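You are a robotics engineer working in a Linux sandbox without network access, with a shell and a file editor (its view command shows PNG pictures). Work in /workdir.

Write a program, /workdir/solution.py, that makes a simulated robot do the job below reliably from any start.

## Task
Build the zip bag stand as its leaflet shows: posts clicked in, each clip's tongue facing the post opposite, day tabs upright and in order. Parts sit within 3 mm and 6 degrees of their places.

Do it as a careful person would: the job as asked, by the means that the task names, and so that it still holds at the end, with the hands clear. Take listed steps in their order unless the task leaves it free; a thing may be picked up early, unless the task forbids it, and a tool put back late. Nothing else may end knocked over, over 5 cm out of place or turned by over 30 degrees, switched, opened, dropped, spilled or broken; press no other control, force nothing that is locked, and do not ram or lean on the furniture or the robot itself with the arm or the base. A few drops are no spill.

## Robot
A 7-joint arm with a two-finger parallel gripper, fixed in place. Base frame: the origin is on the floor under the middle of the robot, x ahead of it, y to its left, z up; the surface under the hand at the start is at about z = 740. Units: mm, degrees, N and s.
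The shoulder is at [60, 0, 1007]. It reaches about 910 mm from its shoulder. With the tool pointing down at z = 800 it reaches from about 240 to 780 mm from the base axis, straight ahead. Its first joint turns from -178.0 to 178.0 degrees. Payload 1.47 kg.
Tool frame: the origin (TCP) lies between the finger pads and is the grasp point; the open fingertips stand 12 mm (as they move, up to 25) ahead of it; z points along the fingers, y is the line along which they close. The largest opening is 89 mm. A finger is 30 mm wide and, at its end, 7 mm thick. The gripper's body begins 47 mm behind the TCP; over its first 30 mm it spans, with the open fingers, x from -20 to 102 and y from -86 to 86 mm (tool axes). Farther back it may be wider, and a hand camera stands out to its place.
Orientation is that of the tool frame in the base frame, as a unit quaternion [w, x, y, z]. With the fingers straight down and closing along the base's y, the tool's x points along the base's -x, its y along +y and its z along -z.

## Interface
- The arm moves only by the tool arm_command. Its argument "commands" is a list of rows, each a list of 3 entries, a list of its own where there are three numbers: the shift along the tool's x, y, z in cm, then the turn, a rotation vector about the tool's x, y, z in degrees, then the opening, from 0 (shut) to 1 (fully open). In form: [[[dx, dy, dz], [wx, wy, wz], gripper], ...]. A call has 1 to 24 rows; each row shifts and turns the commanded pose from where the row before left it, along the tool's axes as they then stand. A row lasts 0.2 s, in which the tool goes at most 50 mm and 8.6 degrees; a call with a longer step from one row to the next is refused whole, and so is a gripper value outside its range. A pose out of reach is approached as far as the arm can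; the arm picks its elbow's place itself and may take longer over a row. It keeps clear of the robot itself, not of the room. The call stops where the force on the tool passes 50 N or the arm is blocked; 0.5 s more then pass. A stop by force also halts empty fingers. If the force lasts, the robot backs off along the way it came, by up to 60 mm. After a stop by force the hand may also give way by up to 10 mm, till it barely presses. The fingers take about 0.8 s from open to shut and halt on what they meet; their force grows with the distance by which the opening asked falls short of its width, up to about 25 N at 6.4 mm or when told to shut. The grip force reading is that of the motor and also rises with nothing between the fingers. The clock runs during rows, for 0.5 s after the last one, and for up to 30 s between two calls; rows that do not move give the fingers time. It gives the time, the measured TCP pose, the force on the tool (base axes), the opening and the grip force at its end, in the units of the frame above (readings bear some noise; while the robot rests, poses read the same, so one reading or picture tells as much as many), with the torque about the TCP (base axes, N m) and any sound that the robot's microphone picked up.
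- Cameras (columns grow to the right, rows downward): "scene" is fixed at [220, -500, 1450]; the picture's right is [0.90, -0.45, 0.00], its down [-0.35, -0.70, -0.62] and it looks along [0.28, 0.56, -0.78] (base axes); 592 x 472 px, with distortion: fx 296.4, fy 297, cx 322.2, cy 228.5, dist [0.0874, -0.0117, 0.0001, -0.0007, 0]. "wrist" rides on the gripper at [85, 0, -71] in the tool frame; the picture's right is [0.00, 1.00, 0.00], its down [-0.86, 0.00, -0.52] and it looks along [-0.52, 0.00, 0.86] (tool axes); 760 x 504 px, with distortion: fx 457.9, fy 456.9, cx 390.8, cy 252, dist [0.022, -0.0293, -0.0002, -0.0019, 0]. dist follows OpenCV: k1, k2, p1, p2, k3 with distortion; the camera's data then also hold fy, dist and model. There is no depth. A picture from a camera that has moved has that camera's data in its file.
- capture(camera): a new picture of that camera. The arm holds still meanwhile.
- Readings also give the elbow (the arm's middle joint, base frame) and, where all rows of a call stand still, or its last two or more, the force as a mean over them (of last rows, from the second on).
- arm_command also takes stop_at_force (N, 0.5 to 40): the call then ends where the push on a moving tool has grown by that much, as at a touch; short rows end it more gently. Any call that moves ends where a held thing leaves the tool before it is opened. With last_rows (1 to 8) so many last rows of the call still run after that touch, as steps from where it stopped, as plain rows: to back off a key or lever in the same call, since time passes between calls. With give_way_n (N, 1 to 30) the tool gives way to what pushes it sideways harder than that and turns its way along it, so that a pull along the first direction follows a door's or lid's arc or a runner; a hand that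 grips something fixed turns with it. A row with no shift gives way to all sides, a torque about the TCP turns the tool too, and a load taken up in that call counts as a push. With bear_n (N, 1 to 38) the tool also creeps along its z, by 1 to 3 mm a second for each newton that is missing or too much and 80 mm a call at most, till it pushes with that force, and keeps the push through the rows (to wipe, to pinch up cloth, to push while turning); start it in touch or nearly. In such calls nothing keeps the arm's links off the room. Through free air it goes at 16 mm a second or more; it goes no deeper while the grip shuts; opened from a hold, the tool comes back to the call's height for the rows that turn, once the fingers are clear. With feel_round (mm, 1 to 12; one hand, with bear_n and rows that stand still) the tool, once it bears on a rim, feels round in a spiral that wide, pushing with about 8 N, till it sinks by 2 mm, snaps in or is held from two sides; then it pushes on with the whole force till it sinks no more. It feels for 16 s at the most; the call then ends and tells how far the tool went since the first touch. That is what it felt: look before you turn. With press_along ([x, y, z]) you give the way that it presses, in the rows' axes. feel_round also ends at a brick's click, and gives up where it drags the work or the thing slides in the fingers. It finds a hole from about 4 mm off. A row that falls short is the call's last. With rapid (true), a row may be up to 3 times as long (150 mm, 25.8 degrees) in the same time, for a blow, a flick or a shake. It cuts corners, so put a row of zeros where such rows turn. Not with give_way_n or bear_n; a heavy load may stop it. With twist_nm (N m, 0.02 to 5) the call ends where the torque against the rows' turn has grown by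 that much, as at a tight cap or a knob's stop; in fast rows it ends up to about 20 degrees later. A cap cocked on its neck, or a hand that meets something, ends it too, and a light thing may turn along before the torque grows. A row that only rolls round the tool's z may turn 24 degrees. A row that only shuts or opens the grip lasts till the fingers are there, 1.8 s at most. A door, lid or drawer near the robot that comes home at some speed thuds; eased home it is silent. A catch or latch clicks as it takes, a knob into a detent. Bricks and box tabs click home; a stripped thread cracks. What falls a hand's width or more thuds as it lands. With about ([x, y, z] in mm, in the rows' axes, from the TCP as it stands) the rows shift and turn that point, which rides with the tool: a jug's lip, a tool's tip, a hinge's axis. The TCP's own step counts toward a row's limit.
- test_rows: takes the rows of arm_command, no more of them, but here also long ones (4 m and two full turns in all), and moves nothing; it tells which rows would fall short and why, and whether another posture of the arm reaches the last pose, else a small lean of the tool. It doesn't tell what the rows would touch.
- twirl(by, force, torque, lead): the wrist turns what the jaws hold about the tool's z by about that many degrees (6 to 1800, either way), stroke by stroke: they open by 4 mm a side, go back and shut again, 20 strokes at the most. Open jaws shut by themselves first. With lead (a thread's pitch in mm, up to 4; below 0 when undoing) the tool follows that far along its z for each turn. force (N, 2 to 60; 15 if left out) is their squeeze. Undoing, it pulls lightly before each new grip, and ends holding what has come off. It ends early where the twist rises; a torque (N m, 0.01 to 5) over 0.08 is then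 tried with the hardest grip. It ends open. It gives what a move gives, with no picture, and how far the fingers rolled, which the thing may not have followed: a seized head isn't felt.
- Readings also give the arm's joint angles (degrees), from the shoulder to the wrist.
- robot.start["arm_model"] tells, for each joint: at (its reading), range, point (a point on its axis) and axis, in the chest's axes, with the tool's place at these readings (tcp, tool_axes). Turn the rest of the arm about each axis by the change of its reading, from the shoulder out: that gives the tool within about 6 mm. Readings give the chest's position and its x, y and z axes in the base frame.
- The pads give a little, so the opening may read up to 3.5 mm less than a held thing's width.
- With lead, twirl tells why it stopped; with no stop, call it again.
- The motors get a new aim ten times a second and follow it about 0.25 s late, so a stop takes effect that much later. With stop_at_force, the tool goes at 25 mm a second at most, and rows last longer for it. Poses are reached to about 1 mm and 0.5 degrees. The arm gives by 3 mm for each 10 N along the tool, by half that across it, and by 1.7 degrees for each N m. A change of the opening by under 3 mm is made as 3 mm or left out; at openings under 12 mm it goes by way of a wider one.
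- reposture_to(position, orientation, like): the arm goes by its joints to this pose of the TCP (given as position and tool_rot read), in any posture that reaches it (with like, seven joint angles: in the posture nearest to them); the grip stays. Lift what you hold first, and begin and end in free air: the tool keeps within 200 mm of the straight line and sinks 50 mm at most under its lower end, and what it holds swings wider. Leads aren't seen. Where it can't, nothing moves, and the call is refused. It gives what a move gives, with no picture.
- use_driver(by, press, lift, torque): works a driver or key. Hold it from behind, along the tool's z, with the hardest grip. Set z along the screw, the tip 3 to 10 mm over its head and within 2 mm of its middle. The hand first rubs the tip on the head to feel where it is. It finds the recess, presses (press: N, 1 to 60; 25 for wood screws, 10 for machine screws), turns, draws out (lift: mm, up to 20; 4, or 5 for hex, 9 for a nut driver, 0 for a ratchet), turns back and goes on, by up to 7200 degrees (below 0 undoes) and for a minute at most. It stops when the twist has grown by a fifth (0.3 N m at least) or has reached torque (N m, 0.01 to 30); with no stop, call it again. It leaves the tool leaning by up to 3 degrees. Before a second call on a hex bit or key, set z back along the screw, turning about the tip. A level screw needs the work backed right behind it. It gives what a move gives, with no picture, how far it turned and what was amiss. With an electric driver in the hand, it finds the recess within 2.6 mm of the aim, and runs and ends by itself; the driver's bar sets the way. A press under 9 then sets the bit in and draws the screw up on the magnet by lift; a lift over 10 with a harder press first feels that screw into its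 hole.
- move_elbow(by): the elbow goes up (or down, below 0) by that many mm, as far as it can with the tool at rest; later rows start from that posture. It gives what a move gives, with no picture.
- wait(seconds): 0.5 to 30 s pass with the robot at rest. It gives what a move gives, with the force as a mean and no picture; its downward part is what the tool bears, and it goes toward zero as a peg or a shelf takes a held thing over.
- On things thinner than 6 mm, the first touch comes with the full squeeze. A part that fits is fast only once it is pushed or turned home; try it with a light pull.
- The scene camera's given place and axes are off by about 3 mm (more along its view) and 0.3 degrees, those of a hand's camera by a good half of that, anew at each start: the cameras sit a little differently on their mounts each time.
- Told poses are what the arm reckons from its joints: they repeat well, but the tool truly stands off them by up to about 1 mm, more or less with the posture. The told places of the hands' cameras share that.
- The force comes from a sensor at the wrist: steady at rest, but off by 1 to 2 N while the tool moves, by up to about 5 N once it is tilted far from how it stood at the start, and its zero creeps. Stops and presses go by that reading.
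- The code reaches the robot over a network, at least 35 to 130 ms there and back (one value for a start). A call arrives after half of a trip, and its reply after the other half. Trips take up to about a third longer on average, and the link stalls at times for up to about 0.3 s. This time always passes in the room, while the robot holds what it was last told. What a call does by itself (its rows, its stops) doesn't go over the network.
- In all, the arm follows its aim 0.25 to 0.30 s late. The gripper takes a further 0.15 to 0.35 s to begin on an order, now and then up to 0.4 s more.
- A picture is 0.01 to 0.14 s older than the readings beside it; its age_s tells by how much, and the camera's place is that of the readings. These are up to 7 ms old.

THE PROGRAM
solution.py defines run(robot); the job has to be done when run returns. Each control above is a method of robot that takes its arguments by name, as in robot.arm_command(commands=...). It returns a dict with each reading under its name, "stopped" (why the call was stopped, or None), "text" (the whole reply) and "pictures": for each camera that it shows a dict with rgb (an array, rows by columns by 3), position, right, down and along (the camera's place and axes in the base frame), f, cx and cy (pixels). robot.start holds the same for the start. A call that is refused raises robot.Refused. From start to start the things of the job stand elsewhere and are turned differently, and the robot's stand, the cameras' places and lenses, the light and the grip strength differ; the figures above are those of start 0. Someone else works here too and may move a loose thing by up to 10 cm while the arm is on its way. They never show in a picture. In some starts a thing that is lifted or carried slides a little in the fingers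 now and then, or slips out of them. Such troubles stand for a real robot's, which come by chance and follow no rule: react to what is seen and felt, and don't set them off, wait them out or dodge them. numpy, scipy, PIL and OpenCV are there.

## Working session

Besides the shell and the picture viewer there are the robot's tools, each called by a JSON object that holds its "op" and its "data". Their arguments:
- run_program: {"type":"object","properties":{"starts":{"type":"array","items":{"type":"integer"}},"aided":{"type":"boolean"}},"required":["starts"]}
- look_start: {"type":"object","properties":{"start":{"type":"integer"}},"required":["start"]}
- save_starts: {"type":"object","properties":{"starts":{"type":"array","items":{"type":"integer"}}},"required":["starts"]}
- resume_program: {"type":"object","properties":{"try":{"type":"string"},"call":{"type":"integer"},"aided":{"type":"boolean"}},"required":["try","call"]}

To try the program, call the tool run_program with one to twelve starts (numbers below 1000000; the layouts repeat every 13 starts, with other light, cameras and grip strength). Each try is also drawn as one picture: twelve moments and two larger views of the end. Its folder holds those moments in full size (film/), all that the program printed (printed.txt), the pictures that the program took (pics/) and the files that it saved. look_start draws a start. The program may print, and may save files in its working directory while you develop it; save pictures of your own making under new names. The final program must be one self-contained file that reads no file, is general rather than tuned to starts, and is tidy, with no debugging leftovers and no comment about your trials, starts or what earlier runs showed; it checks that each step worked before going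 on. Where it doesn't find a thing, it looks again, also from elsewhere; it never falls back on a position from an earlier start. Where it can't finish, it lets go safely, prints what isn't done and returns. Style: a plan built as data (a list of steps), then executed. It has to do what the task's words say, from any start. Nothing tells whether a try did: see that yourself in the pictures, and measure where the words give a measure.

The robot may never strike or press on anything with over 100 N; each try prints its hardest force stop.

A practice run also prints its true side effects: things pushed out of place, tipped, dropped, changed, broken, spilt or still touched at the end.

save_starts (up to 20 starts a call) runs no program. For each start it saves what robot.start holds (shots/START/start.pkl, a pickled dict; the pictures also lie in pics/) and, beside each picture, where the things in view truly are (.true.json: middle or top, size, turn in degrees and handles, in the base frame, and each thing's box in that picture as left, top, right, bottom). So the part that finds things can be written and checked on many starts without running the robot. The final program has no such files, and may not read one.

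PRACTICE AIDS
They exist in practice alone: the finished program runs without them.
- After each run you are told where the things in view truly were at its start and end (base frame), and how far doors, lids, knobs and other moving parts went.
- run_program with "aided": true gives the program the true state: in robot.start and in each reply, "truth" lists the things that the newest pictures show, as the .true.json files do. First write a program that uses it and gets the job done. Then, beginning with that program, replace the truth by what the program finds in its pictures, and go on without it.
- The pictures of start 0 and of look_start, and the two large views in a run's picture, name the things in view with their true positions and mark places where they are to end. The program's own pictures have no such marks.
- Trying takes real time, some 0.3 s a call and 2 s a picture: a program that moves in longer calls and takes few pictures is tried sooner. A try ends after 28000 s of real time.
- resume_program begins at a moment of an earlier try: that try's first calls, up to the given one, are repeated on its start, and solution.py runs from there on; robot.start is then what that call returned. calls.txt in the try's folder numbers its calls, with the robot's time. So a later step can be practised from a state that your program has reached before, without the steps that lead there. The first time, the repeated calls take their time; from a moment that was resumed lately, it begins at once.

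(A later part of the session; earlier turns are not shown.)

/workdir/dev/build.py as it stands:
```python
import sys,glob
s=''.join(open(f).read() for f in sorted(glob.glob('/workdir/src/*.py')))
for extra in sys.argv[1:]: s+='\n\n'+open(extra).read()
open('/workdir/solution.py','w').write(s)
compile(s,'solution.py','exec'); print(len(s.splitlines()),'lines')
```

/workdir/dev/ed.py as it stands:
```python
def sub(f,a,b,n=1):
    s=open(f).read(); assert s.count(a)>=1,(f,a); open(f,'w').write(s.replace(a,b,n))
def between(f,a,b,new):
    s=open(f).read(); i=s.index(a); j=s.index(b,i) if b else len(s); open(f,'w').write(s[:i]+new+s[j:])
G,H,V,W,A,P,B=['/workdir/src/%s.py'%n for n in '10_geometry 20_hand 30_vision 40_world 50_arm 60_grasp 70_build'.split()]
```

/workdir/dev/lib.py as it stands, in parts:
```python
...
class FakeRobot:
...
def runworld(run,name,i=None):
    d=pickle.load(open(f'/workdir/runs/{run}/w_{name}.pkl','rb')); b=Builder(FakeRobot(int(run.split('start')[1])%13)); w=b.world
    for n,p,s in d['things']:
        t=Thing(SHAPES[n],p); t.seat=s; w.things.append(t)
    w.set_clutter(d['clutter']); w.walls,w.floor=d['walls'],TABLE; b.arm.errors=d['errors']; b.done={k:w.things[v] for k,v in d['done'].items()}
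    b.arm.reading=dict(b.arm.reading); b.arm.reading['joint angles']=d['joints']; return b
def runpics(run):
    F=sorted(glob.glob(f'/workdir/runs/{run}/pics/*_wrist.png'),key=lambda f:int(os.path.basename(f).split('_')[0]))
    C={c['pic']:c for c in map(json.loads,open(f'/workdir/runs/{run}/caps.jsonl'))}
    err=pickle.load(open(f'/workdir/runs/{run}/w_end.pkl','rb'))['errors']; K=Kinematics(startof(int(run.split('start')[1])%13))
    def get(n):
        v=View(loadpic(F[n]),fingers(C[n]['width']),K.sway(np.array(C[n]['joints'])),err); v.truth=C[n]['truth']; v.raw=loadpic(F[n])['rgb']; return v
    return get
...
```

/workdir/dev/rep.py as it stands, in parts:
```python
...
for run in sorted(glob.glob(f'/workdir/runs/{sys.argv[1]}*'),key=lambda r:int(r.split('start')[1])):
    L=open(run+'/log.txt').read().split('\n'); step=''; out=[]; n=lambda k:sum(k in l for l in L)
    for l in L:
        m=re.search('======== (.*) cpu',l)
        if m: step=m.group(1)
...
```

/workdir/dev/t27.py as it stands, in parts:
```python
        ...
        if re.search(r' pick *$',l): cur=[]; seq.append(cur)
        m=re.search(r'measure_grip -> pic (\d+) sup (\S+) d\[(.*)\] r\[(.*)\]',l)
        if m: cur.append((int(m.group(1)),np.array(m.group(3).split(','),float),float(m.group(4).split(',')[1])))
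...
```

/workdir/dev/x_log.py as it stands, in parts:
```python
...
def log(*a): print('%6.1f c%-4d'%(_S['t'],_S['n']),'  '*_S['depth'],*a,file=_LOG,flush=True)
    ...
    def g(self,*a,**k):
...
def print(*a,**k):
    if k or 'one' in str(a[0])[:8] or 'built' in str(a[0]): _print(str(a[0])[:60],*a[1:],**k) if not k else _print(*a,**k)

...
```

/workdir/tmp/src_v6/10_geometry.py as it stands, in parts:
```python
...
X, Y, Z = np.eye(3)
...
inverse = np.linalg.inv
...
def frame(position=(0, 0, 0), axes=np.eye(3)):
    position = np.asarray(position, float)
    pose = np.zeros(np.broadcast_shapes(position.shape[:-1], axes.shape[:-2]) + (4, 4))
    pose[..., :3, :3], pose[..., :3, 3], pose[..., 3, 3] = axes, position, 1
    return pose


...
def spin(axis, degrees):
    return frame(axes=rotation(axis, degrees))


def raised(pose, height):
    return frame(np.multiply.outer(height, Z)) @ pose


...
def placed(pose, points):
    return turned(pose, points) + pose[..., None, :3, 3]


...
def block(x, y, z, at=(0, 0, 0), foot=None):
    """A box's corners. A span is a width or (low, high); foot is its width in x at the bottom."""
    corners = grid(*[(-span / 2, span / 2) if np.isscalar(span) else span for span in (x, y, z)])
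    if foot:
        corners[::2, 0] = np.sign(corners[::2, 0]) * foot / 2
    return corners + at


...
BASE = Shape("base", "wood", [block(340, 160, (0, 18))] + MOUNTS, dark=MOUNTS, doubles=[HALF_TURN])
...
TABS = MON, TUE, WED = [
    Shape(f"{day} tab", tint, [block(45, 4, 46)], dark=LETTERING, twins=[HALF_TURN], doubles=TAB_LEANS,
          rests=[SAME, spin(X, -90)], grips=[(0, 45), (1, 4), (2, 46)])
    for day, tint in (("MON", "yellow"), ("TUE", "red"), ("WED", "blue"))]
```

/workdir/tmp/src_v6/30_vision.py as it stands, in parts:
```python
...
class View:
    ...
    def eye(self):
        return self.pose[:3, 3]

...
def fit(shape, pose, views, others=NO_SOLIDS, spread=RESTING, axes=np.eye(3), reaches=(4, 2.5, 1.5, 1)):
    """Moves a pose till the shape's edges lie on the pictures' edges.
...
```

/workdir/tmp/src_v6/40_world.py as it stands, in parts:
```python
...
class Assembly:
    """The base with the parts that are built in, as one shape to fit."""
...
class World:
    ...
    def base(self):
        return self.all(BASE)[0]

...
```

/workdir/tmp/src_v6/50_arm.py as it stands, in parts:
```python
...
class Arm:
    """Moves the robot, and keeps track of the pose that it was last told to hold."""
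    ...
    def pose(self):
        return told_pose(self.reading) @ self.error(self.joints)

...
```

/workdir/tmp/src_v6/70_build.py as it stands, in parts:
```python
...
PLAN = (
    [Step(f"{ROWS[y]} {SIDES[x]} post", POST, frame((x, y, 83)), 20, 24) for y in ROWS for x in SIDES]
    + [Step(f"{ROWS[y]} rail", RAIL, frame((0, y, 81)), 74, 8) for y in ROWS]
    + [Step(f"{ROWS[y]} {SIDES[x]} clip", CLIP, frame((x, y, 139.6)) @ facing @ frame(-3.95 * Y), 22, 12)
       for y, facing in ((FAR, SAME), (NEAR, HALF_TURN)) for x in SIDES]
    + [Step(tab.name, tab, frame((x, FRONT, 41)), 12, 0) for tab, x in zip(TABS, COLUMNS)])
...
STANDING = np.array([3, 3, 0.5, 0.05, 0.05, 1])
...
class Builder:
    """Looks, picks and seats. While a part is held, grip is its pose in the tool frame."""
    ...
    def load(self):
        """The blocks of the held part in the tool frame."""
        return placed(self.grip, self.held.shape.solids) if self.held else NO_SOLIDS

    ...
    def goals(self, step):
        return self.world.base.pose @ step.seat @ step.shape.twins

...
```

```bash
cd /workdir/dev; cat > t55.py <<'E'
from lib import *
import re
ims=[]
for run in sorted(glob.glob('/workdir/runs/025_*'))+sorted(glob.glob('/workdir/runs/022_*')):
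    name=run.split('/')[-1]; L=open(run+'/log.txt').read().split('\n'); b=runworld(name,'end'); get=runpics(name)
    if 'WED tab' not in b.done: continue
    step=None; print(name)
    for i,l in enumerate(L):
        m=re.search('======== (.*) cpu',l)
        if m: step=[s for s in PLAN if s.what==m.group(1)][0]; pics=[]
        if step and step.shape in TABS:
            if 'choose ->' in l: ch=re.search('tilt.*',l).group(0)
            m=re.search(r'measure_grip -> pic (\d+)',l)
            if m: pics.append(int(m.group(1)))
            if 'ease ->' in l: e=re.sub(' +',' ',l.split('->',1)[1])[:62]
            if 'sighted ->' in l and pics:
                v=get(pics[-1]); g=b.goals(step)[0]
                others=np.vstack([p.solids for p in b.world.built if p.shape not in TABS])
                out=[]
                for a in (-6,0,6):
                    m=fit(step.shape,raised(g,22)@spin(X,a),[v],others,np.array([8,8,8,.5,8,.5]),np.eye(3),(5,3,2,1.2,.8,.6))
                    r=Rotation.from_matrix(m.pose[:3,:3]@g[:3,:3].T).as_rotvec(degrees=True)
                    out.append('%.2f %5.1f'%(m.support,r[1]))
                fin=[x for x in L[i+1:] if 'sighted -> '+step.what in x]
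                print('  ',step.what,pics[-1],ch,'|',' ; '.join(out),'| final',re.search(r'r\[.*',fin[0]).group(0) if fin else None)
                pics=[]
E
python3 t55.py
```

```text
025_start101
   MON tab 188 tilt 30/30 open 59/45 | 0.90  -0.7 ; 0.90  -1.6 ; 0.89  -2.1 | final r[-0.0, 3.3, -0.5]
   TUE tab 192 tilt 30/30 open 59/45 | 0.71   4.9 ; 0.76  -1.7 ; 0.85  -3.3 | final r[-0.1, 7.7, 0.2]
   WED tab 197 tilt 30/30 open 59/45 | 0.92   3.3 ; 0.92   2.8 ; 0.91   1.4 | final r[0.0, 7.6, 0.0]
   TUE tab 207 tilt 22/30 open 59/45 | 0.74   4.0 ; 0.80  -0.0 ; 0.83  -4.0 | final r[0.1, -0.3, -0.1]
   WED tab 211 tilt 22/30 open 59/45 | 0.65   5.5 ; 0.69   2.7 ; 0.82  -5.3 | final r[0.3, -3.0, -0.0]
025_start103
   MON tab 148 tilt 29/30 open 59/45 | 0.83  -1.2 ; 0.84  -3.0 ; 0.82  -3.4 | final r[0.2, 7.0, 0.2]
   TUE tab 152 tilt 30/30 open 59/45 | 0.73   5.1 ; 0.75  -0.4 ; 0.72  -4.5 | final r[-0.4, -0.3, 0.3]
   WED tab 156 tilt 31/30 open 59/45 | 0.82   0.1 ; 0.85  -1.5 ; 0.85  -2.0 | final r[0.4, -5.0, 0.4]
   MON tab 167 tilt 23/30 open 59/45 | 0.82   7.0 ; 0.79   0.4 ; 0.77  -3.1 | final r[0.2, 0.0, -0.3]
   WED tab 178 tilt 35/30 open 59/45 | 0.75   5.5 ; 0.74   2.3 ; 0.82  -5.3 | final r[0.4, -2.7, -0.2]
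025_start93
   MON tab 149 tilt 29/30 open 59/45 | 0.85   0.6 ; 0.85   0.3 ; 0.91  -1.1 | final r[-0.1, 0.1, 0.2]
   TUE tab 153 tilt 30/30 open 59/45 | 0.87   2.6 ; 0.83   0.6 ; 0.79  -2.1 | final r[-0.1, -0.2, -0.2]
   WED tab 157 tilt 29/30 open 59/45 | 0.78   5.2 ; 0.74   1.4 ; 0.79  -3.4 | final r[0.1, 1.1, 0.0]
025_start94
   MON tab 113 tilt 29/30 open 59/45 | 0.86  -1.0 ; 0.84  -1.7 ; 0.86  -2.7 | final r[0.1, -0.2, -0.1]
   TUE tab 117 tilt 31/30 open 59/45 | 0.86   0.4 ; 0.86  -0.5 ; 0.86  -2.0 | final r[-0.1, -0.2, -0.3]
   WED tab 121 tilt 30/30 open 59/45 | 0.70   4.5 ; 0.78   2.5 ; 0.83  -2.4 | final r[-0.1, -0.2, 1.4]
025_start96
   MON tab 109 tilt 30/30 open 59/45 | 0.91  -0.1 ; 0.92  -0.9 ; 0.96  -3.9 | final r[0.0, 0.1, 0.0]
   TUE tab 114 tilt 29/30 open 59/45 | 0.81   1.9 ; 0.84   1.3 ; 0.83  -3.2 | final r[-0.0, -0.3, 0.6]
   WED tab 118 tilt 31/30 open 59/45 | 0.89   4.1 ; 0.83  -1.1 ; 0.88  -2.2 | final r[-0.4, -0.3, 0.8]
025_start98
   MON tab 162 tilt 25/30 open 59/45 | 0.74   5.7 ; 0.87  -1.7 ; 0.87  -2.9 | final r[0.2, -0.2, 0.0]
   TUE tab 166 tilt 30/30 open 59/45 | 0.85  -0.2 ; 0.86  -1.4 ; 0.85  -1.8 | final r[0.0, -0.3, -0.1]
   WED tab 171 tilt 30/30 open 59/45 | 0.89   0.6 ; 0.89   0.4 ; 0.88   0.3 | final r[0.4, -0.1, -0.0]
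025_start99
   MON tab 112 tilt 29/30 open 59/45 | 0.83  -1.2 ; 0.92  -2.5 ; 0.85  -3.6 | final r[-0.0, -0.2, 0.8]
   TUE tab 116 tilt 29/30 open 59/45 | 0.76  -3.3 ; 0.81  -5.2 ; 0.81  -6.6 | final r[-0.1, 0.1, -0.1]
   WED tab 120 tilt 30/30 open 59/45 | 0.91  -4.2 ; 0.92  -4.5 ; 0.86  -4.9 | final r[-0.0, -5.7, 0.1]
   WED tab 130 tilt 36/30 open 59/45 | 0.80   5.5 ; 0.82   0.4 ; 0.85  -0.3 | final r[0.7, -7.0, 0.5]
   WED tab 140 tilt 22/15 open 59/45 | 0.80   0.6 ; 0.80   0.3 ; 0.74  -1.0 | final r[-0.2, -0.2, 0.2]
022_start78
   MON tab 151 tilt 29/30 open 59/45 | 0.91  -0.4 ; 0.91  -0.7 ; 0.91  -1.4 | final r[0.1, -0.0, -0.2]
   TUE tab 172 tilt 14/45 open 59/45 | 0.93   3.5 ; 0.93   1.9 ; 0.91  -3.9 | final r[0.3, -7.6, 0.1]
   WED tab 176 tilt 31/30 open 59/45 | 0.84   1.5 ; 0.89   1.0 ; 0.79  -1.6 | final r[0.3, -0.2, 0.2]
   TUE tab 381 tilt 23/15 open 59/45 | 0.92   0.1 ; 0.92  -0.2 ; 0.92  -0.4 | final r[0.1, -0.3, 0.0]
022_start79
   MON tab 170 tilt 29/30 open 59/45 | 0.86  -1.1 ; 0.86  -1.6 ; 0.86  -3.3 | final r[0.3, -0.0, 0.2]
   TUE tab 174 tilt 30/30 open 59/45 | 0.81   0.3 ; 0.87  -0.4 ; 0.87  -0.9 | final r[0.0, 0.0, 0.0]
   WED tab 178 tilt 30/30 open 59/45 | 0.90  -0.6 ; 0.87  -1.3 ; 0.80  -1.9 | final r[0.2, -0.2, -0.1]
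   TUE tab 204 tilt 23/30 open 59/45 | 0.79   4.8 ; 0.77   2.3 ; 0.84  -1.6 | final r[-0.1, -0.2, -0.1]
022_start82
   MON tab 114 tilt 29/30 open 59/45 | 0.91  -1.2 ; 0.92  -1.6 ; 0.92  -2.1 | final r[0.1, 7.9, 0.1]
   TUE tab 118 tilt 30/30 open 59/45 | 0.94  -1.0 ; 0.94  -2.1 ; 0.94  -2.7 | final r[0.1, 7.8, 0.1]
   WED tab 122 tilt 30/30 open 59/45 | 0.88   5.4 ; 0.85   2.0 ; 0.79  -2.6 | final r[0.6, -0.3, 0.7]
   MON tab 132 tilt 22/30 open 59/45 | 0.73   1.9 ; 0.79  -0.0 ; 0.81  -2.1 | final r[0.2, -0.1, 0.1]
   TUE tab 136 tilt 22/30 open 59/45 | 0.66   4.6 ; 0.77   0.3 ; 0.80  -2.7 | final r[0.1, -0.5, 0.2]
022_start84
   MON tab 142 tilt 29/30 open 59/45 | 0.86  -1.0 ; 0.91  -1.6 ; 0.86  -2.1 | final r[-0.3, -0.2, -0.1]
   TUE tab 146 tilt 30/30 open 59/45 | 0.86   4.1 ; 0.81   1.3 ; 0.80  -2.3 | final r[0.0, -0.5, 0.1]
   WED tab 150 tilt 29/30 open 59/45 | 0.76   5.3 ; 0.80   0.8 ; 0.84  -3.3 | final r[-0.4, -0.3, -0.1]
022_start87
   MON tab 131 tilt 29/30 open 59/45 | 0.86   1.1 ; 0.88   0.6 ; 0.83  -0.6 | final r[-0.1, -0.1, 1.2]
   TUE tab 135 tilt 30/30 open 59/45 | 0.89   0.2 ; 0.89  -0.5 ; 0.90  -1.6 | final r[0.2, -0.5, -0.2]
   WED tab 139 tilt 31/30 open 59/45 | 0.83   3.7 ; 0.77   2.6 ; 0.79  -0.7 | final r[-0.1, -0.1, 1.2]
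022_start89
   MON tab 181 tilt 30/30 open 59/45 | 0.88  -0.9 ; 0.86  -1.3 ; 0.85  -1.6 | final r[0.0, -0.1, -0.1]
   TUE tab 185 tilt 31/30 open 59/45 | 0.86   1.5 ; 0.85   0.8 ; 0.84  -1.6 | final r[0.0, -0.4, 0.1]
   WED tab 189 tilt 30/30 open 59/45 | 0.76   4.9 ; 0.85  -0.4 ; 0.80  -2.6 | final r[-0.1, 7.4, -0.0]
   WED tab 200 tilt 23/30 open 59/45 | 0.84   4.2 ; 0.72   1.5 ; 0.83  -2.9 | final r[-0.0, -0.3, 0.0]
```

```bash
cd /workdir; for r in 101 103 99; do echo == $r; awk '/======== MON/{f=1} f' runs/025_start$r/log.txt | grep -E "=====|locate_base|stop_at_force': (5|1.5)|ease|sighted|feel_round|grip ->" | sed 's/  */ /g' | cut -d' ' -f3- | cut -c1-130 | grep -v "^measure\|grip -> 0.0: 0\|grip -> 58"; done | head -130
```

```text
== 101
do ======== MON tab cpu 227 rss 570
grip -> 59.0: 59.2 F[ 0.1 -0.3 -0.7]
grip -> 0.0: 44.8 F[-0.1 -0.7 -0.9]
glide -> short [-0.4 -0.1 -0.3] F[ 0.3 -0.3 -0.7] w44.8 {'stop_at_force': 5} 
locate_base -> sup 0.83 d[0.29, -0.36, -0.02] r[0.0, -0.0, 0.2]
glide -> short [-0.5 -0.7 -6.8] F[ 0.2 -0.6 -1. ] w44.8 {'stop_at_force': 5} STOP stopped in row 9: the force on the tool changed 
feel_round -> d[2.59, 0.1, -9.21] r[0.0, 0.3, -0.9] F[-6.9 0.8 7.8] None None | time_s: 1406.8
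glide -> short [-0.6 0.6 -1.6] F[-3.3 0.5 3. ] w44.8 {'stop_at_force': 1.5} STOP stopped in row 2: the force on the tool changed b
ease -> F[-3.5 1.3 3.9] -> F[-0.4 -0.1 0.3] d[-3.58, 0.04, 0.43] r[0.0, 0.0, -0.0]
release 
grip -> 55.0: 54.7 F[ 0.2 -0.8 -0.9]
sighted -> MON tab True sup 0.81 d[0.98, -0.37, -1.04] r[0.1, 0.5, -0.1]
do ======== TUE tab cpu 228 rss 570
grip -> 59.0: 58.9 F[ 0.4 -0.7 -1.2]
grip -> 0.0: 44.8 F[ 0.4 -0.7 1.7]
glide -> short [-0. 0. 0.3] F[ 0.5 -0.8 -0.5] w44.8 {'stop_at_force': 5} 
locate_base -> sup 0.85 d[-0.52, 0.19, 0.41] r[0.0, -0.0, -0.1]
glide -> short [-1.1 -0.1 -0.8] F[2.1 0.4 0.1] w44.8 {'stop_at_force': 5} 
glide -> short [-1.1 -0.1 -4.5] F[ 3.1 0.1 -0.9] w44.8 {'stop_at_force': 1.5} STOP stopped in row 4: the force on the tool changed
ease -> F[ 2.6 0.8 -0.3] -> F[0.1 0.6 0.2] d[2.05, 0.0, 0.4] r[-0.0, -0.0, 0.0]
release 
grip -> 55.0: 54.7 F[ 0.5 -0.7 -0.6]
sighted -> TUE tab True sup 0.91 d[2.19, 0.12, 0.2] r[-0.0, 0.7, -0.1]
do ======== WED tab cpu 230 rss 570
grip -> 59.0: 58.9 F[ 0.6 -0.6 -0.7]
grip -> 0.0: 44.8 F[ 0.3 -0.6 -0.3]
glide -> short [-0. -0.1 0.1] F[ 0.6 -0.8 -0.7] w44.8 {'stop_at_force': 5} 
locate_base -> sup 0.79 d[0.32, 0.02, -0.13] r[0.0, -0.0, 0.0]
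locate_base -> sup 0.80 d[-0.29, 0.23, -0.17] r[0.0, 0.0, 0.0]
glide -> short [ 0.3 -1.3 0.2] F[ 1.1 -0.7 -0.6] w44.8 {'stop_at_force': 5} 
glide -> short [ 0.5 -1. -2.6] F[ 0.6 -0.7 -0.5] w44.8 {'stop_at_force': 1.5} STOP stopped in row 4: the force on the tool changed
ease -> F[ 0.3 -0.5 0.2] -> F[ 0.3 -0.6 0.4] d[0.0, 0.0, 0.4] r[-0.0, -0.0, -0.0]
release 
grip -> 55.0: 54.7 F[ 0.4 -0.4 -0.4]
sighted -> WED tab True sup 0.73 d[2.15, -0.26, 0.62] r[1.2, 0.6, -0.9]
locate_base -> sup 0.70 d[0.12, -0.22, -0.2] r[-0.0, -0.1, -0.0]
sighted -> back left post True sup 0.81 d[0.41, -0.0, 0.53] r[-0.1, 0.3, 0.5]
sighted -> back middle post True sup 0.78 d[0.27, -0.01, 0.5] r[-0.1, 0.1, 0.3]
sighted -> back right post True sup 0.79 d[0.19, -0.15, 0.47] r[-0.2, -0.1, -0.2]
sighted -> front left post True sup 0.85 d[0.08, -0.09, 0.31] r[0.2, -0.1, 0.1]
sighted -> front middle post True sup 0.75 d[0.22, 0.01, 0.22] r[-0.1, -0.0, 0.2]
sighted -> front right post True sup 0.78 d[0.13, -0.04, 0.32] r[-0.2, -0.1, 0.6]
sighted -> back rail True sup 0.72 d[-0.38, 0.43, -0.17] r[0.1, -1.7, 0.0]
sighted -> front rail True sup 0.77 d[-0.08, -0.76, -0.04] r[0.0, -1.5, 0.3]
sighted -> back left clip True sup 0.77 d[0.12, 0.55, -0.15] r[0.5, -3.7, -0.2]
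sighted -> back middle clip True sup 0.81 d[0.6, -0.07, -0.27] r[0.7, -1.1, -0.1]
sighted -> back right clip True sup 0.81 d[0.07, -0.57, -0.16] r[0.2, -3.5, -0.0]
sighted -> front left clip True sup 0.81 d[0.24, 0.53, -0.12] r[0.5, -0.0, -0.0]
sighted -> front middle clip True sup 0.78 d[-0.25, 0.42, 0.01] r[0.6, 0.1, 0.3]
sighted -> front right clip True sup 0.84 d[-0.09, -0.5, 0.05] r[0.1, 0.0, -0.0]
sighted -> MON tab True sup 0.93 d[1.46, -0.71, 0.31] r[-0.0, 3.3, -0.5]
sighted -> TUE tab False sup 0.79 d[2.46, -0.01, -0.06] r[-0.1, 7.7, 0.2]
sighted -> WED tab False sup 0.79 d[2.4, 0.06, -0.13] r[0.0, 7.6, 0.0]
do ======== TUE tab cpu 235 rss 570
grip -> 59.0: 59.2 F[ 0.5 -0.6 -0.1]
glide -> short [0.1 0.4 0.5] F[ 0.7 -0.6 -0.3] w59.2 {'stop_at_force': 5} 
grip -> 0.0: 44.8 F[ 0.6 -0.6 -0.3]
glide -> short [ 0.3 -0.1 0.5] F[ 0.4 -0.5 -0.3] w44.8 {'stop_at_force': 5} 
locate_base -> sup 0.84 d[-0.07, 0.05, 0.66] r[-0.0, -0.0, -0.0]
glide -> short [ 0.2 -0. -0.3] F[ 0.8 -0.3 -0.7] w44.8 {'stop_at_force': 5} 
glide -> short [ 0.1 -0.2 -1.4] F[ 0.8 -0.7 -0.8] w44.8 {'stop_at_force': 1.5} STOP stopped in row 8: the force on the tool change
ease -> F[0.1 0.1 0.1] -> F[-0.3 0. 0.5] d[-0.0, -0.0, 0.4] r[-0.0, 0.0, -0.0]
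release 
grip -> 55.0: 54.7 F[ 0.3 -0.6 -0.5]
sighted -> TUE tab True sup 0.87 d[-0.2, -1.01, -0.39] r[0.1, -0.0, -0.2]
do ======== WED tab cpu 236 rss 570
grip -> 59.0: 58.9 F[ 0.3 -0.7 -0.7]
glide -> short [ 0.6 -0.5 1.2] F[ 0.5 -0.7 -0.7] w58.9 {'stop_at_force': 5} 
grip -> 0.0: 44.8 F[ 0.6 -0.6 -0.4]
glide -> short [ 0.1 -0.2 1.1] F[ 0.6 -0.9 -0.5] w44.8 {'stop_at_force': 5} 
locate_base -> sup 0.84 d[-0.13, -0.17, -0.21] r[0.0, 0.0, 0.0]
glide -> short [ 0.4 -0.4 -0.9] F[ 0.5 -0.6 -0.6] w44.8 {'stop_at_force': 5} 
glide -> short [ 0.1 -0.5 -2.1] F[ 0.6 -0.9 -0.4] w44.8 {'stop_at_force': 1.5} STOP stopped in row 7: the force on the tool change
ease -> F[ 0.2 -0.1 0.2] -> F[ 0.3 -0.1 0.1] d[-0.0, 0.0, 0.4] r[-0.0, 0.0, 0.0]
release 
grip -> 55.0: 54.7 F[ 0.7 -1.1 -0.5]
sighted -> WED tab True sup 0.91 d[-1.02, -0.82, -0.5] r[-0.1, -0.6, -0.1]
locate_base -> sup 0.72 d[0.45, 0.12, -0.26] r[0.0, -0.1, 0.1]
sighted -> back left post True sup 0.81 d[0.51, 0.17, 0.15] r[-0.0, 0.1, 0.1]
sighted -> back middle post True sup 0.79 d[0.4, -0.01, 0.23] r[-0.1, 0.1, -0.1]
sighted -> back right post True sup 0.73 d[0.28, -0.15, 0.37] r[-0.1, 0.1, -0.1]
sighted -> front left post True sup 0.81 d[0.26, 0.12, 0.34] r[0.0, 0.1, -0.2]
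sighted -> front middle post True sup 0.75 d[0.28, 0.05, 0.29] r[-0.0, 0.1, -0.0]
sighted -> front right post True sup 0.80 d[0.17, 0.08, 0.17] r[-0.1, 0.0, 0.6]
sighted -> back rail True sup 0.74 d[-0.41, 0.48, -0.14] r[0.0, -1.8, -0.0]
sighted -> front rail True sup 0.77 d[-0.04, -0.66, -0.03] r[-0.0, -2.0, 0.2]
sighted -> back left clip True sup 0.81 d[0.31, 0.63, -0.28] r[0.4, -3.7, 0.1]
sighted -> back middle clip True sup 0.83 d[0.75, -0.21, -0.34] r[0.6, -1.3, -0.5]
sighted -> back right clip True sup 0.82 d[0.09, -0.56, -0.23] r[0.2, -3.7, -0.0]
sighted -> front left clip True sup 0.80 d[0.41, 0.72, -0.15] r[0.4, 0.0, 0.0]
sighted -> front middle clip True sup 0.81 d[-0.11, 0.53, -0.18] r[0.6, 0.2, 0.1]
sighted -> front right clip True sup 0.84 d[-0.02, -0.4, -0.2] r[0.0, 0.1, -0.1]
sighted -> MON tab True sup 0.90 d[1.81, -0.37, 0.12] r[0.3, 3.0, -0.4]
sighted -> TUE tab True sup 0.90 d[-0.15, -0.54, -0.24] r[0.1, -0.3, -0.1]
sighted -> WED tab True sup 0.87 d[-1.42, -0.44, -0.27] r[0.3, -3.0, -0.0]
== 103
do ======== MON tab cpu 224 rss 511
grip -> 59.0: 59.2 F[-0.1 -0.4 0.4]
grip -> 0.0: 44.8 F[ 0. -0.4 3.1]
glide -> short [ 0.3 0.4 -0.4] F[ 0. -0.4 0.6] w44.8 {'stop_at_force': 5} 
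locate_base -> sup 0.80 d[0.11, -0.01, 0.5] r[-0.0, -0.0, -0.1]
glide -> short [-0.1 -0.8 -1.8] F[2.4 0.4 1.7] w44.8 {'stop_at_force': 5} 
glide -> short [-0.2 -0.9 -3.7] F[1. 0. 0.1] w44.8 {'stop_at_force': 1.5} STOP stopped in row 3: the force on the tool changed by 
ease -> F[ 0.9 0.3 -0.9] -> F[ 0.3 0.3 -0.6] d[1.19, -0.0, 0.4] r[0.0, 0.0, -0.0]
release 
grip -> 55.0: 54.8 F[ 0.2 -0.7 0.8]
sighted -> MON tab True sup 0.89 d[1.57, 0.14, -0.76] r[-0.2, 0.5, 0.0]
do ======== TUE tab cpu 226 rss 511
grip -> 59.0: 58.8 F[ 0.3 -0.4 0.4]
grip -> 0.0: 44.8 F[ 0.2 -0.4 1. ]
glide -> short [0.1 0.1 0.4] F[ 0.3 -0.4 0.9] w44.8 {'stop_at_force': 5} 
locate_base -> sup 0.83 d[-0.44, 0.35, -0.18] r[0.0, 0.0, 0.0]
glide -> short [-0.4 -0.3 -7.4] F[ 1.6 -0.9 1.3] w44.8 {'stop_at_force': 5} STOP stopped in row 8: the force on the tool changed b
feel_round -> d[0.79, 0.7, -10.31] r[-0.2, -0.7, -0.2] F[-0.1 -0.9 2.4] stopped in row 1: it sank and bears again, or is held from
glide -> short [-0.4 0.1 -1. ] F[ 0.1 -0.5 1. ] w44.8 {'stop_at_force': 1.5} STOP stopped in row 3: the force on the tool changed 
ease -> F[ 0. -0.1 0. ] -> F[ 0.2 -0.2 0.3] d[-0.0, -0.0, 0.4] r[-0.0, -0.0, -0.0]
release 
grip -> 55.0: 54.8 F[ 0.2 -0.3 0.9]
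sighted -> TUE tab True sup 0.91 d[0.88, -0.37, -0.38] r[-0.1, 0.1, -0.1]
do ======== WED tab cpu 228 rss 511
grip -> 59.0: 58.8 F[ 0.5 -0.4 0.8]
grip -> 0.0: 44.8 F[ 0. -0.4 1.4]
glide -> short [0.2 0.1 0.5] F[ 0.2 -0.4 0.7] w44.8 {'stop_at_force': 5} 
locate_base -> sup 0.83 d[0.85, 0.05, -0.37] r[0.0, -0.0, 0.1]
glide -> short [ 0.1 -1.2 -1.5] F[ 1.1 -0.2 1.3] w44.8 {'stop_at_force': 5} 
glide -> short [-0.1 -0.1 -2.4] F[ 0.2 -0.3 1.4] w44.8 {'stop_at_force': 1.5} STOP stopped in row 8: the force on the tool changed
ease -> F[0.3 0.2 0.4] -> F[-0.1 0. -0.3] d[1.02, -0.0, 0.4] r[-0.0, 0.0, 0.0]
release 
grip -> 55.0: 54.8 F[ 0.1 -0.6 0.9]
```

```bash
cd /workdir; python3 - <<'E'
import json,glob,collections
S=collections.defaultdict(set)
for f in glob.glob('shots/*/pics/*.true.json')+glob.glob('shots/*/*.true.json'):
    d=json.load(open(f))
    for x in (d if isinstance(d,list) else d.get('things',[])):
        if any(k in x['name'] for k in ('tab','post','clip','rail','base')): S[x['name']].add(tuple(x.get('size',())))
for k,v in S.items(): print(k,list(v)[:6])
E
```

```text
grey rail [(264.0, 24.0, 14.0)]
green bag clip [(29.0, 27.0, 27.0)]
yellow day tab [(45.0, 4.0, 46.0)]
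red day tab [(45.0, 4.0, 46.0)]
blue day tab [(45.0, 4.0, 46.0)]
white post [(30.0, 18.0, 130.0)]
```

```bash
cd /workdir/dev; python3 - <<'E'
from ed import *
sub(G,'[block(45, 4, 46)]','[block(44.7, 4, 46)]')
sub(G,'grips=[(0, 45), (1, 4), (2, 46)]','grips=[(0, 44.7), (1, 4), (2, 46)]')
E
cat > t56.py <<'E'
from lib import *
import re
ims=[]
for run in sorted(glob.glob('/workdir/runs/025_*'))[:9]+sorted(glob.glob('/workdir/runs/022_*')):
    name=run.split('/')[-1]; L=open(run+'/log.txt').read().split('\n'); b=runworld(name,'end'); get=runpics(name)
    if 'WED tab' not in b.done: continue
    step=None; print(name); base=b.world.base.pose
    for i,l in enumerate(L):
        m=re.search('======== (.*) cpu',l)
        if m: step=[s for s in PLAN if s.what==m.group(1)][0]; pics=[]
        if step and step.shape in TABS:
            m=re.search(r'measure_grip -> pic (\d+)',l)
            if m: pics.append(int(m.group(1)))
            if 'sighted ->' in l and pics:
                v=get(pics[-1]+1)
                built=[p for p in b.world.built if p.shape not in TABS]
                bp=fit(Assembly(built),base,[v],placed(b.goals(step)[0],step.shape.solids),STANDING,reaches=(4,3,2,1.2,.8,.6)).pose
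                g=bp@step.seat
                others=np.vstack([p.solids for p in built]+[placed(bp,BASE.solids)])
                out=[]
                for a in (-8,-4,0,4,8):
                    m=fit(step.shape,g@frame(-23*Z)@spin(X,a)@frame(23*Z),[v],others,np.array([1,.5,.1,.3,.1,.5]),g[:3,:3],(2,1.5,1,.6))
                    top=placed(inverse(g)@m.pose,23*Z[None])[0]
                    out.append('%.2f %4.1f'%(m.support,top[1]))
                fin=[x for x in L[i+1:] if 'sighted -> '+step.what in x]
                tr=[x for x in v.truth or [] if step.shape.tint+' day' in x['name']]
                print('  ',step.what[:3],pics[-1]+1,'|',' ; '.join(out),'|',re.search(r'd\[([^,]*),.*r\[[^,]*,([^,]*)',fin[0]).groups() if fin else None,tr and tr[0]['tilt'])
                pics=[]
E
python3 t56.py
```

```text
025_start101
   MON 189 | 0.25  6.3 ; 0.91  2.9 ; 0.86 -0.1 ; 0.71 -2.9 ; 0.16 -6.4 | ('1.46', ' 3.3') []
   TUE 193 | 0.86  6.1 ; 0.91  3.4 ; 0.59  0.1 ; 0.19 -3.2 ; 0.15 -6.4 | ('2.46', ' 7.7') []
   WED 198 | 0.89  6.0 ; 0.89  3.4 ; 0.78  0.2 ; 0.18 -3.2 ; 0.10 -6.3 | ('2.4', ' 7.6') []
   TUE 208 | 0.23  6.3 ; 0.42  3.1 ; 0.87 -0.3 ; 0.62 -3.0 ; 0.51 -6.3 | ('-0.15', ' -0.3') []
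   WED 212 | 0.36  6.3 ; 0.40  3.3 ; 0.25  0.1 ; 0.91 -3.3 ; 0.83 -6.4 | ('-1.42', ' -3.0') []
025_start103
   MON 149 | 0.86  6.0 ; 0.91  3.4 ; 0.81  0.2 ; 0.21 -3.2 ; 0.15 -6.4 | ('2.53', ' 7.0') []
   TUE 153 | 0.28  6.3 ; 0.58  3.1 ; 0.91  0.1 ; 0.85 -3.2 ; 0.26 -6.3 | ('0.7', ' -0.3') []
   WED 157 | 0.20  6.4 ; 0.21  3.2 ; 0.42 -0.1 ; 0.84 -3.6 ; 0.50 -6.3 | ('-1.88', ' -5.0') []
   MON 168 | 0.30  6.4 ; 0.30  3.1 ; 0.65 -0.2 ; 0.76 -3.1 ; 0.71 -6.3 | ('-0.29', ' 0.0') []
   WED 179 | 0.45  6.4 ; 0.44  3.3 ; 0.27  0.1 ; 0.87 -3.4 ; 0.84 -6.4 | ('-1.48', ' -2.7') []
025_start93
   MON 150 | 0.18  6.4 ; 0.27  3.2 ; 0.91 -0.2 ; 0.86 -3.3 ; 0.53 -6.2 | ('-0.3', ' 0.1') []
   TUE 154 | 0.45  6.3 ; 0.60  3.3 ; 0.87 -0.0 ; 0.83 -3.2 ; 0.25 -6.4 | ('0.05', ' -0.2') []
   WED 158 | 0.45  6.4 ; 0.30  3.2 ; 0.91  0.1 ; 0.87 -3.1 ; 0.32 -6.4 | ('0.64', ' 1.1') []
025_start94
   MON 114 | 0.33  6.4 ; 0.34  3.3 ; 0.91 -0.2 ; 0.71 -3.4 ; 0.38 -6.4 | ('0.2', ' -0.2') []
   TUE 118 | 0.30  6.4 ; 0.30  3.3 ; 0.91 -0.1 ; 0.72 -3.4 ; 0.32 -6.3 | ('0.03', ' -0.2') []
   WED 122 | 0.30  6.4 ; 0.37  3.1 ; 0.89 -0.2 ; 0.75 -3.1 ; 0.56 -6.4 | ('-0.04', ' -0.2') []
025_start96
   MON 110 | 0.42  6.4 ; 0.37  3.1 ; 0.74 -0.3 ; 0.57 -3.2 ; 0.69 -6.2 | ('-0.46', ' 0.1') []
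   TUE 115 | 0.35  6.4 ; 0.43  3.2 ; 0.91 -0.2 ; 0.79 -3.2 ; 0.32 -6.4 | ('0.05', ' -0.3') []
   WED 119 | 0.42  6.4 ; 0.37  3.2 ; 0.91 -0.2 ; 0.65 -3.1 ; 0.44 -6.3 | ('0.37', ' -0.3') []
025_start98
   MON 163 | 0.31  6.4 ; 0.30  3.2 ; 0.88 -0.2 ; 0.62 -3.1 ; 0.63 -6.3 | ('0.07', ' -0.2') []
   TUE 167 | 0.26  6.4 ; 0.30  3.2 ; 0.88 -0.1 ; 0.76 -3.4 ; 0.25 -6.3 | ('-0.02', ' -0.3') []
   WED 172 | 0.32  6.4 ; 0.25  3.1 ; 0.91 -0.4 ; 0.59 -3.1 ; 0.49 -6.2 | ('-0.6', ' -0.1') []
025_start99
   MON 113 | 0.30  6.4 ; 0.30  3.2 ; 0.91 -0.2 ; 0.91 -3.3 ; 0.50 -6.2 | ('-0.12', ' -0.2') []
   TUE 117 | 0.33  6.4 ; 0.30  3.2 ; 0.91 -0.3 ; 0.91 -3.3 ; 0.34 -6.3 | ('-0.28', ' 0.1') []
   WED 121 | 0.24  6.4 ; 0.42  3.2 ; 0.47 -0.0 ; 0.89 -3.6 ; 0.54 -6.2 | ('-2.2', ' -5.7') []
   WED 131 | 0.30  6.4 ; 0.31  3.2 ; 0.35 -0.0 ; 0.42 -3.3 ; 0.91 -6.2 | ('-2.85', ' -7.0') []
   WED 141 | 0.35  6.4 ; 0.35  3.3 ; 0.91  0.0 ; 0.64 -3.4 ; 0.35 -6.3 | ('0.12', ' -0.2') []
022_start78
   MON 152 | 0.40  6.4 ; 0.25  3.3 ; 0.91 -0.2 ; 0.81 -3.3 ; 0.63 -6.2 | ('0.24', ' -0.0') 0
   TUE 173 | 0.52  6.4 ; 0.59  3.2 ; 0.55 -0.0 ; 0.82 -3.3 ; 0.89 -6.3 | ('-2.09', ' -7.6') 7
   WED 177 | 0.26  6.4 ; 0.39  3.1 ; 0.84 -0.3 ; 0.59 -3.1 ; 0.79 -6.1 | ('-0.41', ' -0.2') 0
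   TUE 382 | 0.28  6.4 ; 0.32  3.1 ; 0.86 -0.3 ; 0.67 -3.3 ; 0.25 -6.2 | ('-0.48', ' -0.3') 0
022_start79
   MON 171 | 0.20  6.4 ; 0.25  3.1 ; 0.68 -0.3 ; 0.57 -3.1 ; 0.76 -6.2 | ('-0.4', ' -0.0') 0
   TUE 175 | 0.84  6.1 ; 0.84  3.5 ; 0.61  0.1 ; 0.29 -3.2 ; 0.25 -6.4 | ('0.0', ' 0.0') 8
   WED 179 | 0.23  6.4 ; 0.21  3.3 ; 0.88 -0.2 ; 0.87 -3.3 ; 0.37 -6.3 | ('-0.18', ' -0.2') 0
   TUE 205 | 0.32  6.4 ; 0.53  3.2 ; 0.77  0.1 ; 0.59 -3.2 ; 0.25 -6.4 | ('0.55', ' -0.2') 0
022_start82
   MON 115 | 0.32  6.5 ; 0.91  3.1 ; 0.89  0.0 ; 0.34 -3.2 ; 0.26 -6.4 | ('1.75', ' 7.9') 6
   TUE 119 | 0.88  6.1 ; 0.86  3.5 ; 0.67  0.2 ; 0.29 -3.2 ; 0.16 -6.4 | ('1.91', ' 7.8') 8
   WED 123 | 0.40  6.4 ; 0.37  3.2 ; 0.91 -0.2 ; 0.79 -3.2 ; 0.43 -6.4 | ('0.01', ' -0.3') 0
   MON 133 | 0.39  6.4 ; 0.44  3.1 ; 0.65 -0.2 ; 0.89 -3.2 ; 0.61 -6.3 | ('-0.42', ' -0.1') 0
   TUE 137 | 0.33  6.3 ; 0.56  3.1 ; 0.91 -0.0 ; 0.78 -3.2 ; 0.33 -6.3 | ('0.39', ' -0.5') 0
022_start84
   MON 143 | 0.35  6.4 ; 0.20  3.2 ; 0.91 -0.2 ; 0.81 -3.3 ; 0.64 -6.3 | ('0.37', ' -0.2') 0
   TUE 147 | 0.22  6.4 ; 0.40  3.2 ; 0.91 -0.1 ; 0.68 -3.2 ; 0.32 -6.4 | ('0.5', ' -0.5') 0
   WED 151 | 0.22  6.3 ; 0.44  3.2 ; 0.89 -0.1 ; 0.66 -3.2 ; 0.27 -6.4 | ('0.5', ' -0.3') 0
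022_start87
   MON 132 | 0.28  6.4 ; 0.32  3.1 ; 0.84 -0.2 ; 0.76 -3.3 ; 0.55 -6.3 | ('-0.19', ' -0.1') 0
   TUE 136 | 0.24  6.4 ; 0.59  3.2 ; 0.88 -0.0 ; 0.66 -3.3 ; 0.34 -6.4 | ('0.24', ' -0.5') 0
   WED 140 | 0.32  6.4 ; 0.29  3.2 ; 0.88 -0.2 ; 0.89 -3.2 ; 0.37 -6.3 | ('-0.13', ' -0.1') 0
022_start89
   MON 182 | 0.35  6.4 ; 0.25  3.1 ; 0.88 -0.3 ; 0.52 -3.2 ; 0.55 -6.2 | ('-0.39', ' -0.1') 0
   TUE 186 | 0.33  6.4 ; 0.25  3.1 ; 0.88 -0.4 ; 0.67 -3.2 ; 0.61 -6.3 | ('-0.48', ' -0.4') 0
   WED 190 | 0.78  6.1 ; 0.91  3.4 ; 0.75  0.2 ; 0.18 -3.2 ; 0.12 -6.4 | ('1.99', ' 7.4') 8
   WED 201 | 0.20  6.3 ; 0.42  3.0 ; 0.68 -0.2 ; 0.89 -3.1 ; 0.82 -6.2 | ('-0.61', ' -0.3') 0
```

```bash
cd /workdir; cat > dev/x_tab.py <<'E'
def _peek(tag):
    b=_S['b']; t=_S.get('tab')
    if t is None: return
    o=b.arm.robot.capture(camera='wrist')
    x=[x for x in o.get('truth') or [] if t.tint+' day' in x['name']]
    log('PEEK',tag,_S['pic'],x and (x[0]['centre'],x[0]['tilt']),'F',b.arm.force,'tcp',b.arm.pose[:3,3].round(1))
def _after(cls,name,when=lambda *a,**k:True):
    f=getattr(cls,name)
    def g(self,*a,**k):
        r=f(self,*a,**k)
        if when(self,*a,**k): _peek(name+str(k.get('stop_at_force','')))
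        return r
    setattr(cls,name,g)
_lu=Builder.line_up
def _lu2(b,step):
    _S['tab']=None; r=_lu(b,step); _S['tab']=step.shape if step.shape in TABS else None; _peek('lined'); return r
Builder.line_up=_lu2
_after(Arm,'glide',lambda a,*r,**k:k.get('stop_at_force') in (5,1.5)); _after(Arm,'feel_round'); _after(Builder,'ease')
_gr=Arm.grip
def _gr2(a,w):
    _gr(a,w); _peek('opened'); _S['tab']=None
Arm.grip=_gr2
E
python3 dev/build.py dev/x_log.py dev/x_tab.py
```

```text
2144 lines
```

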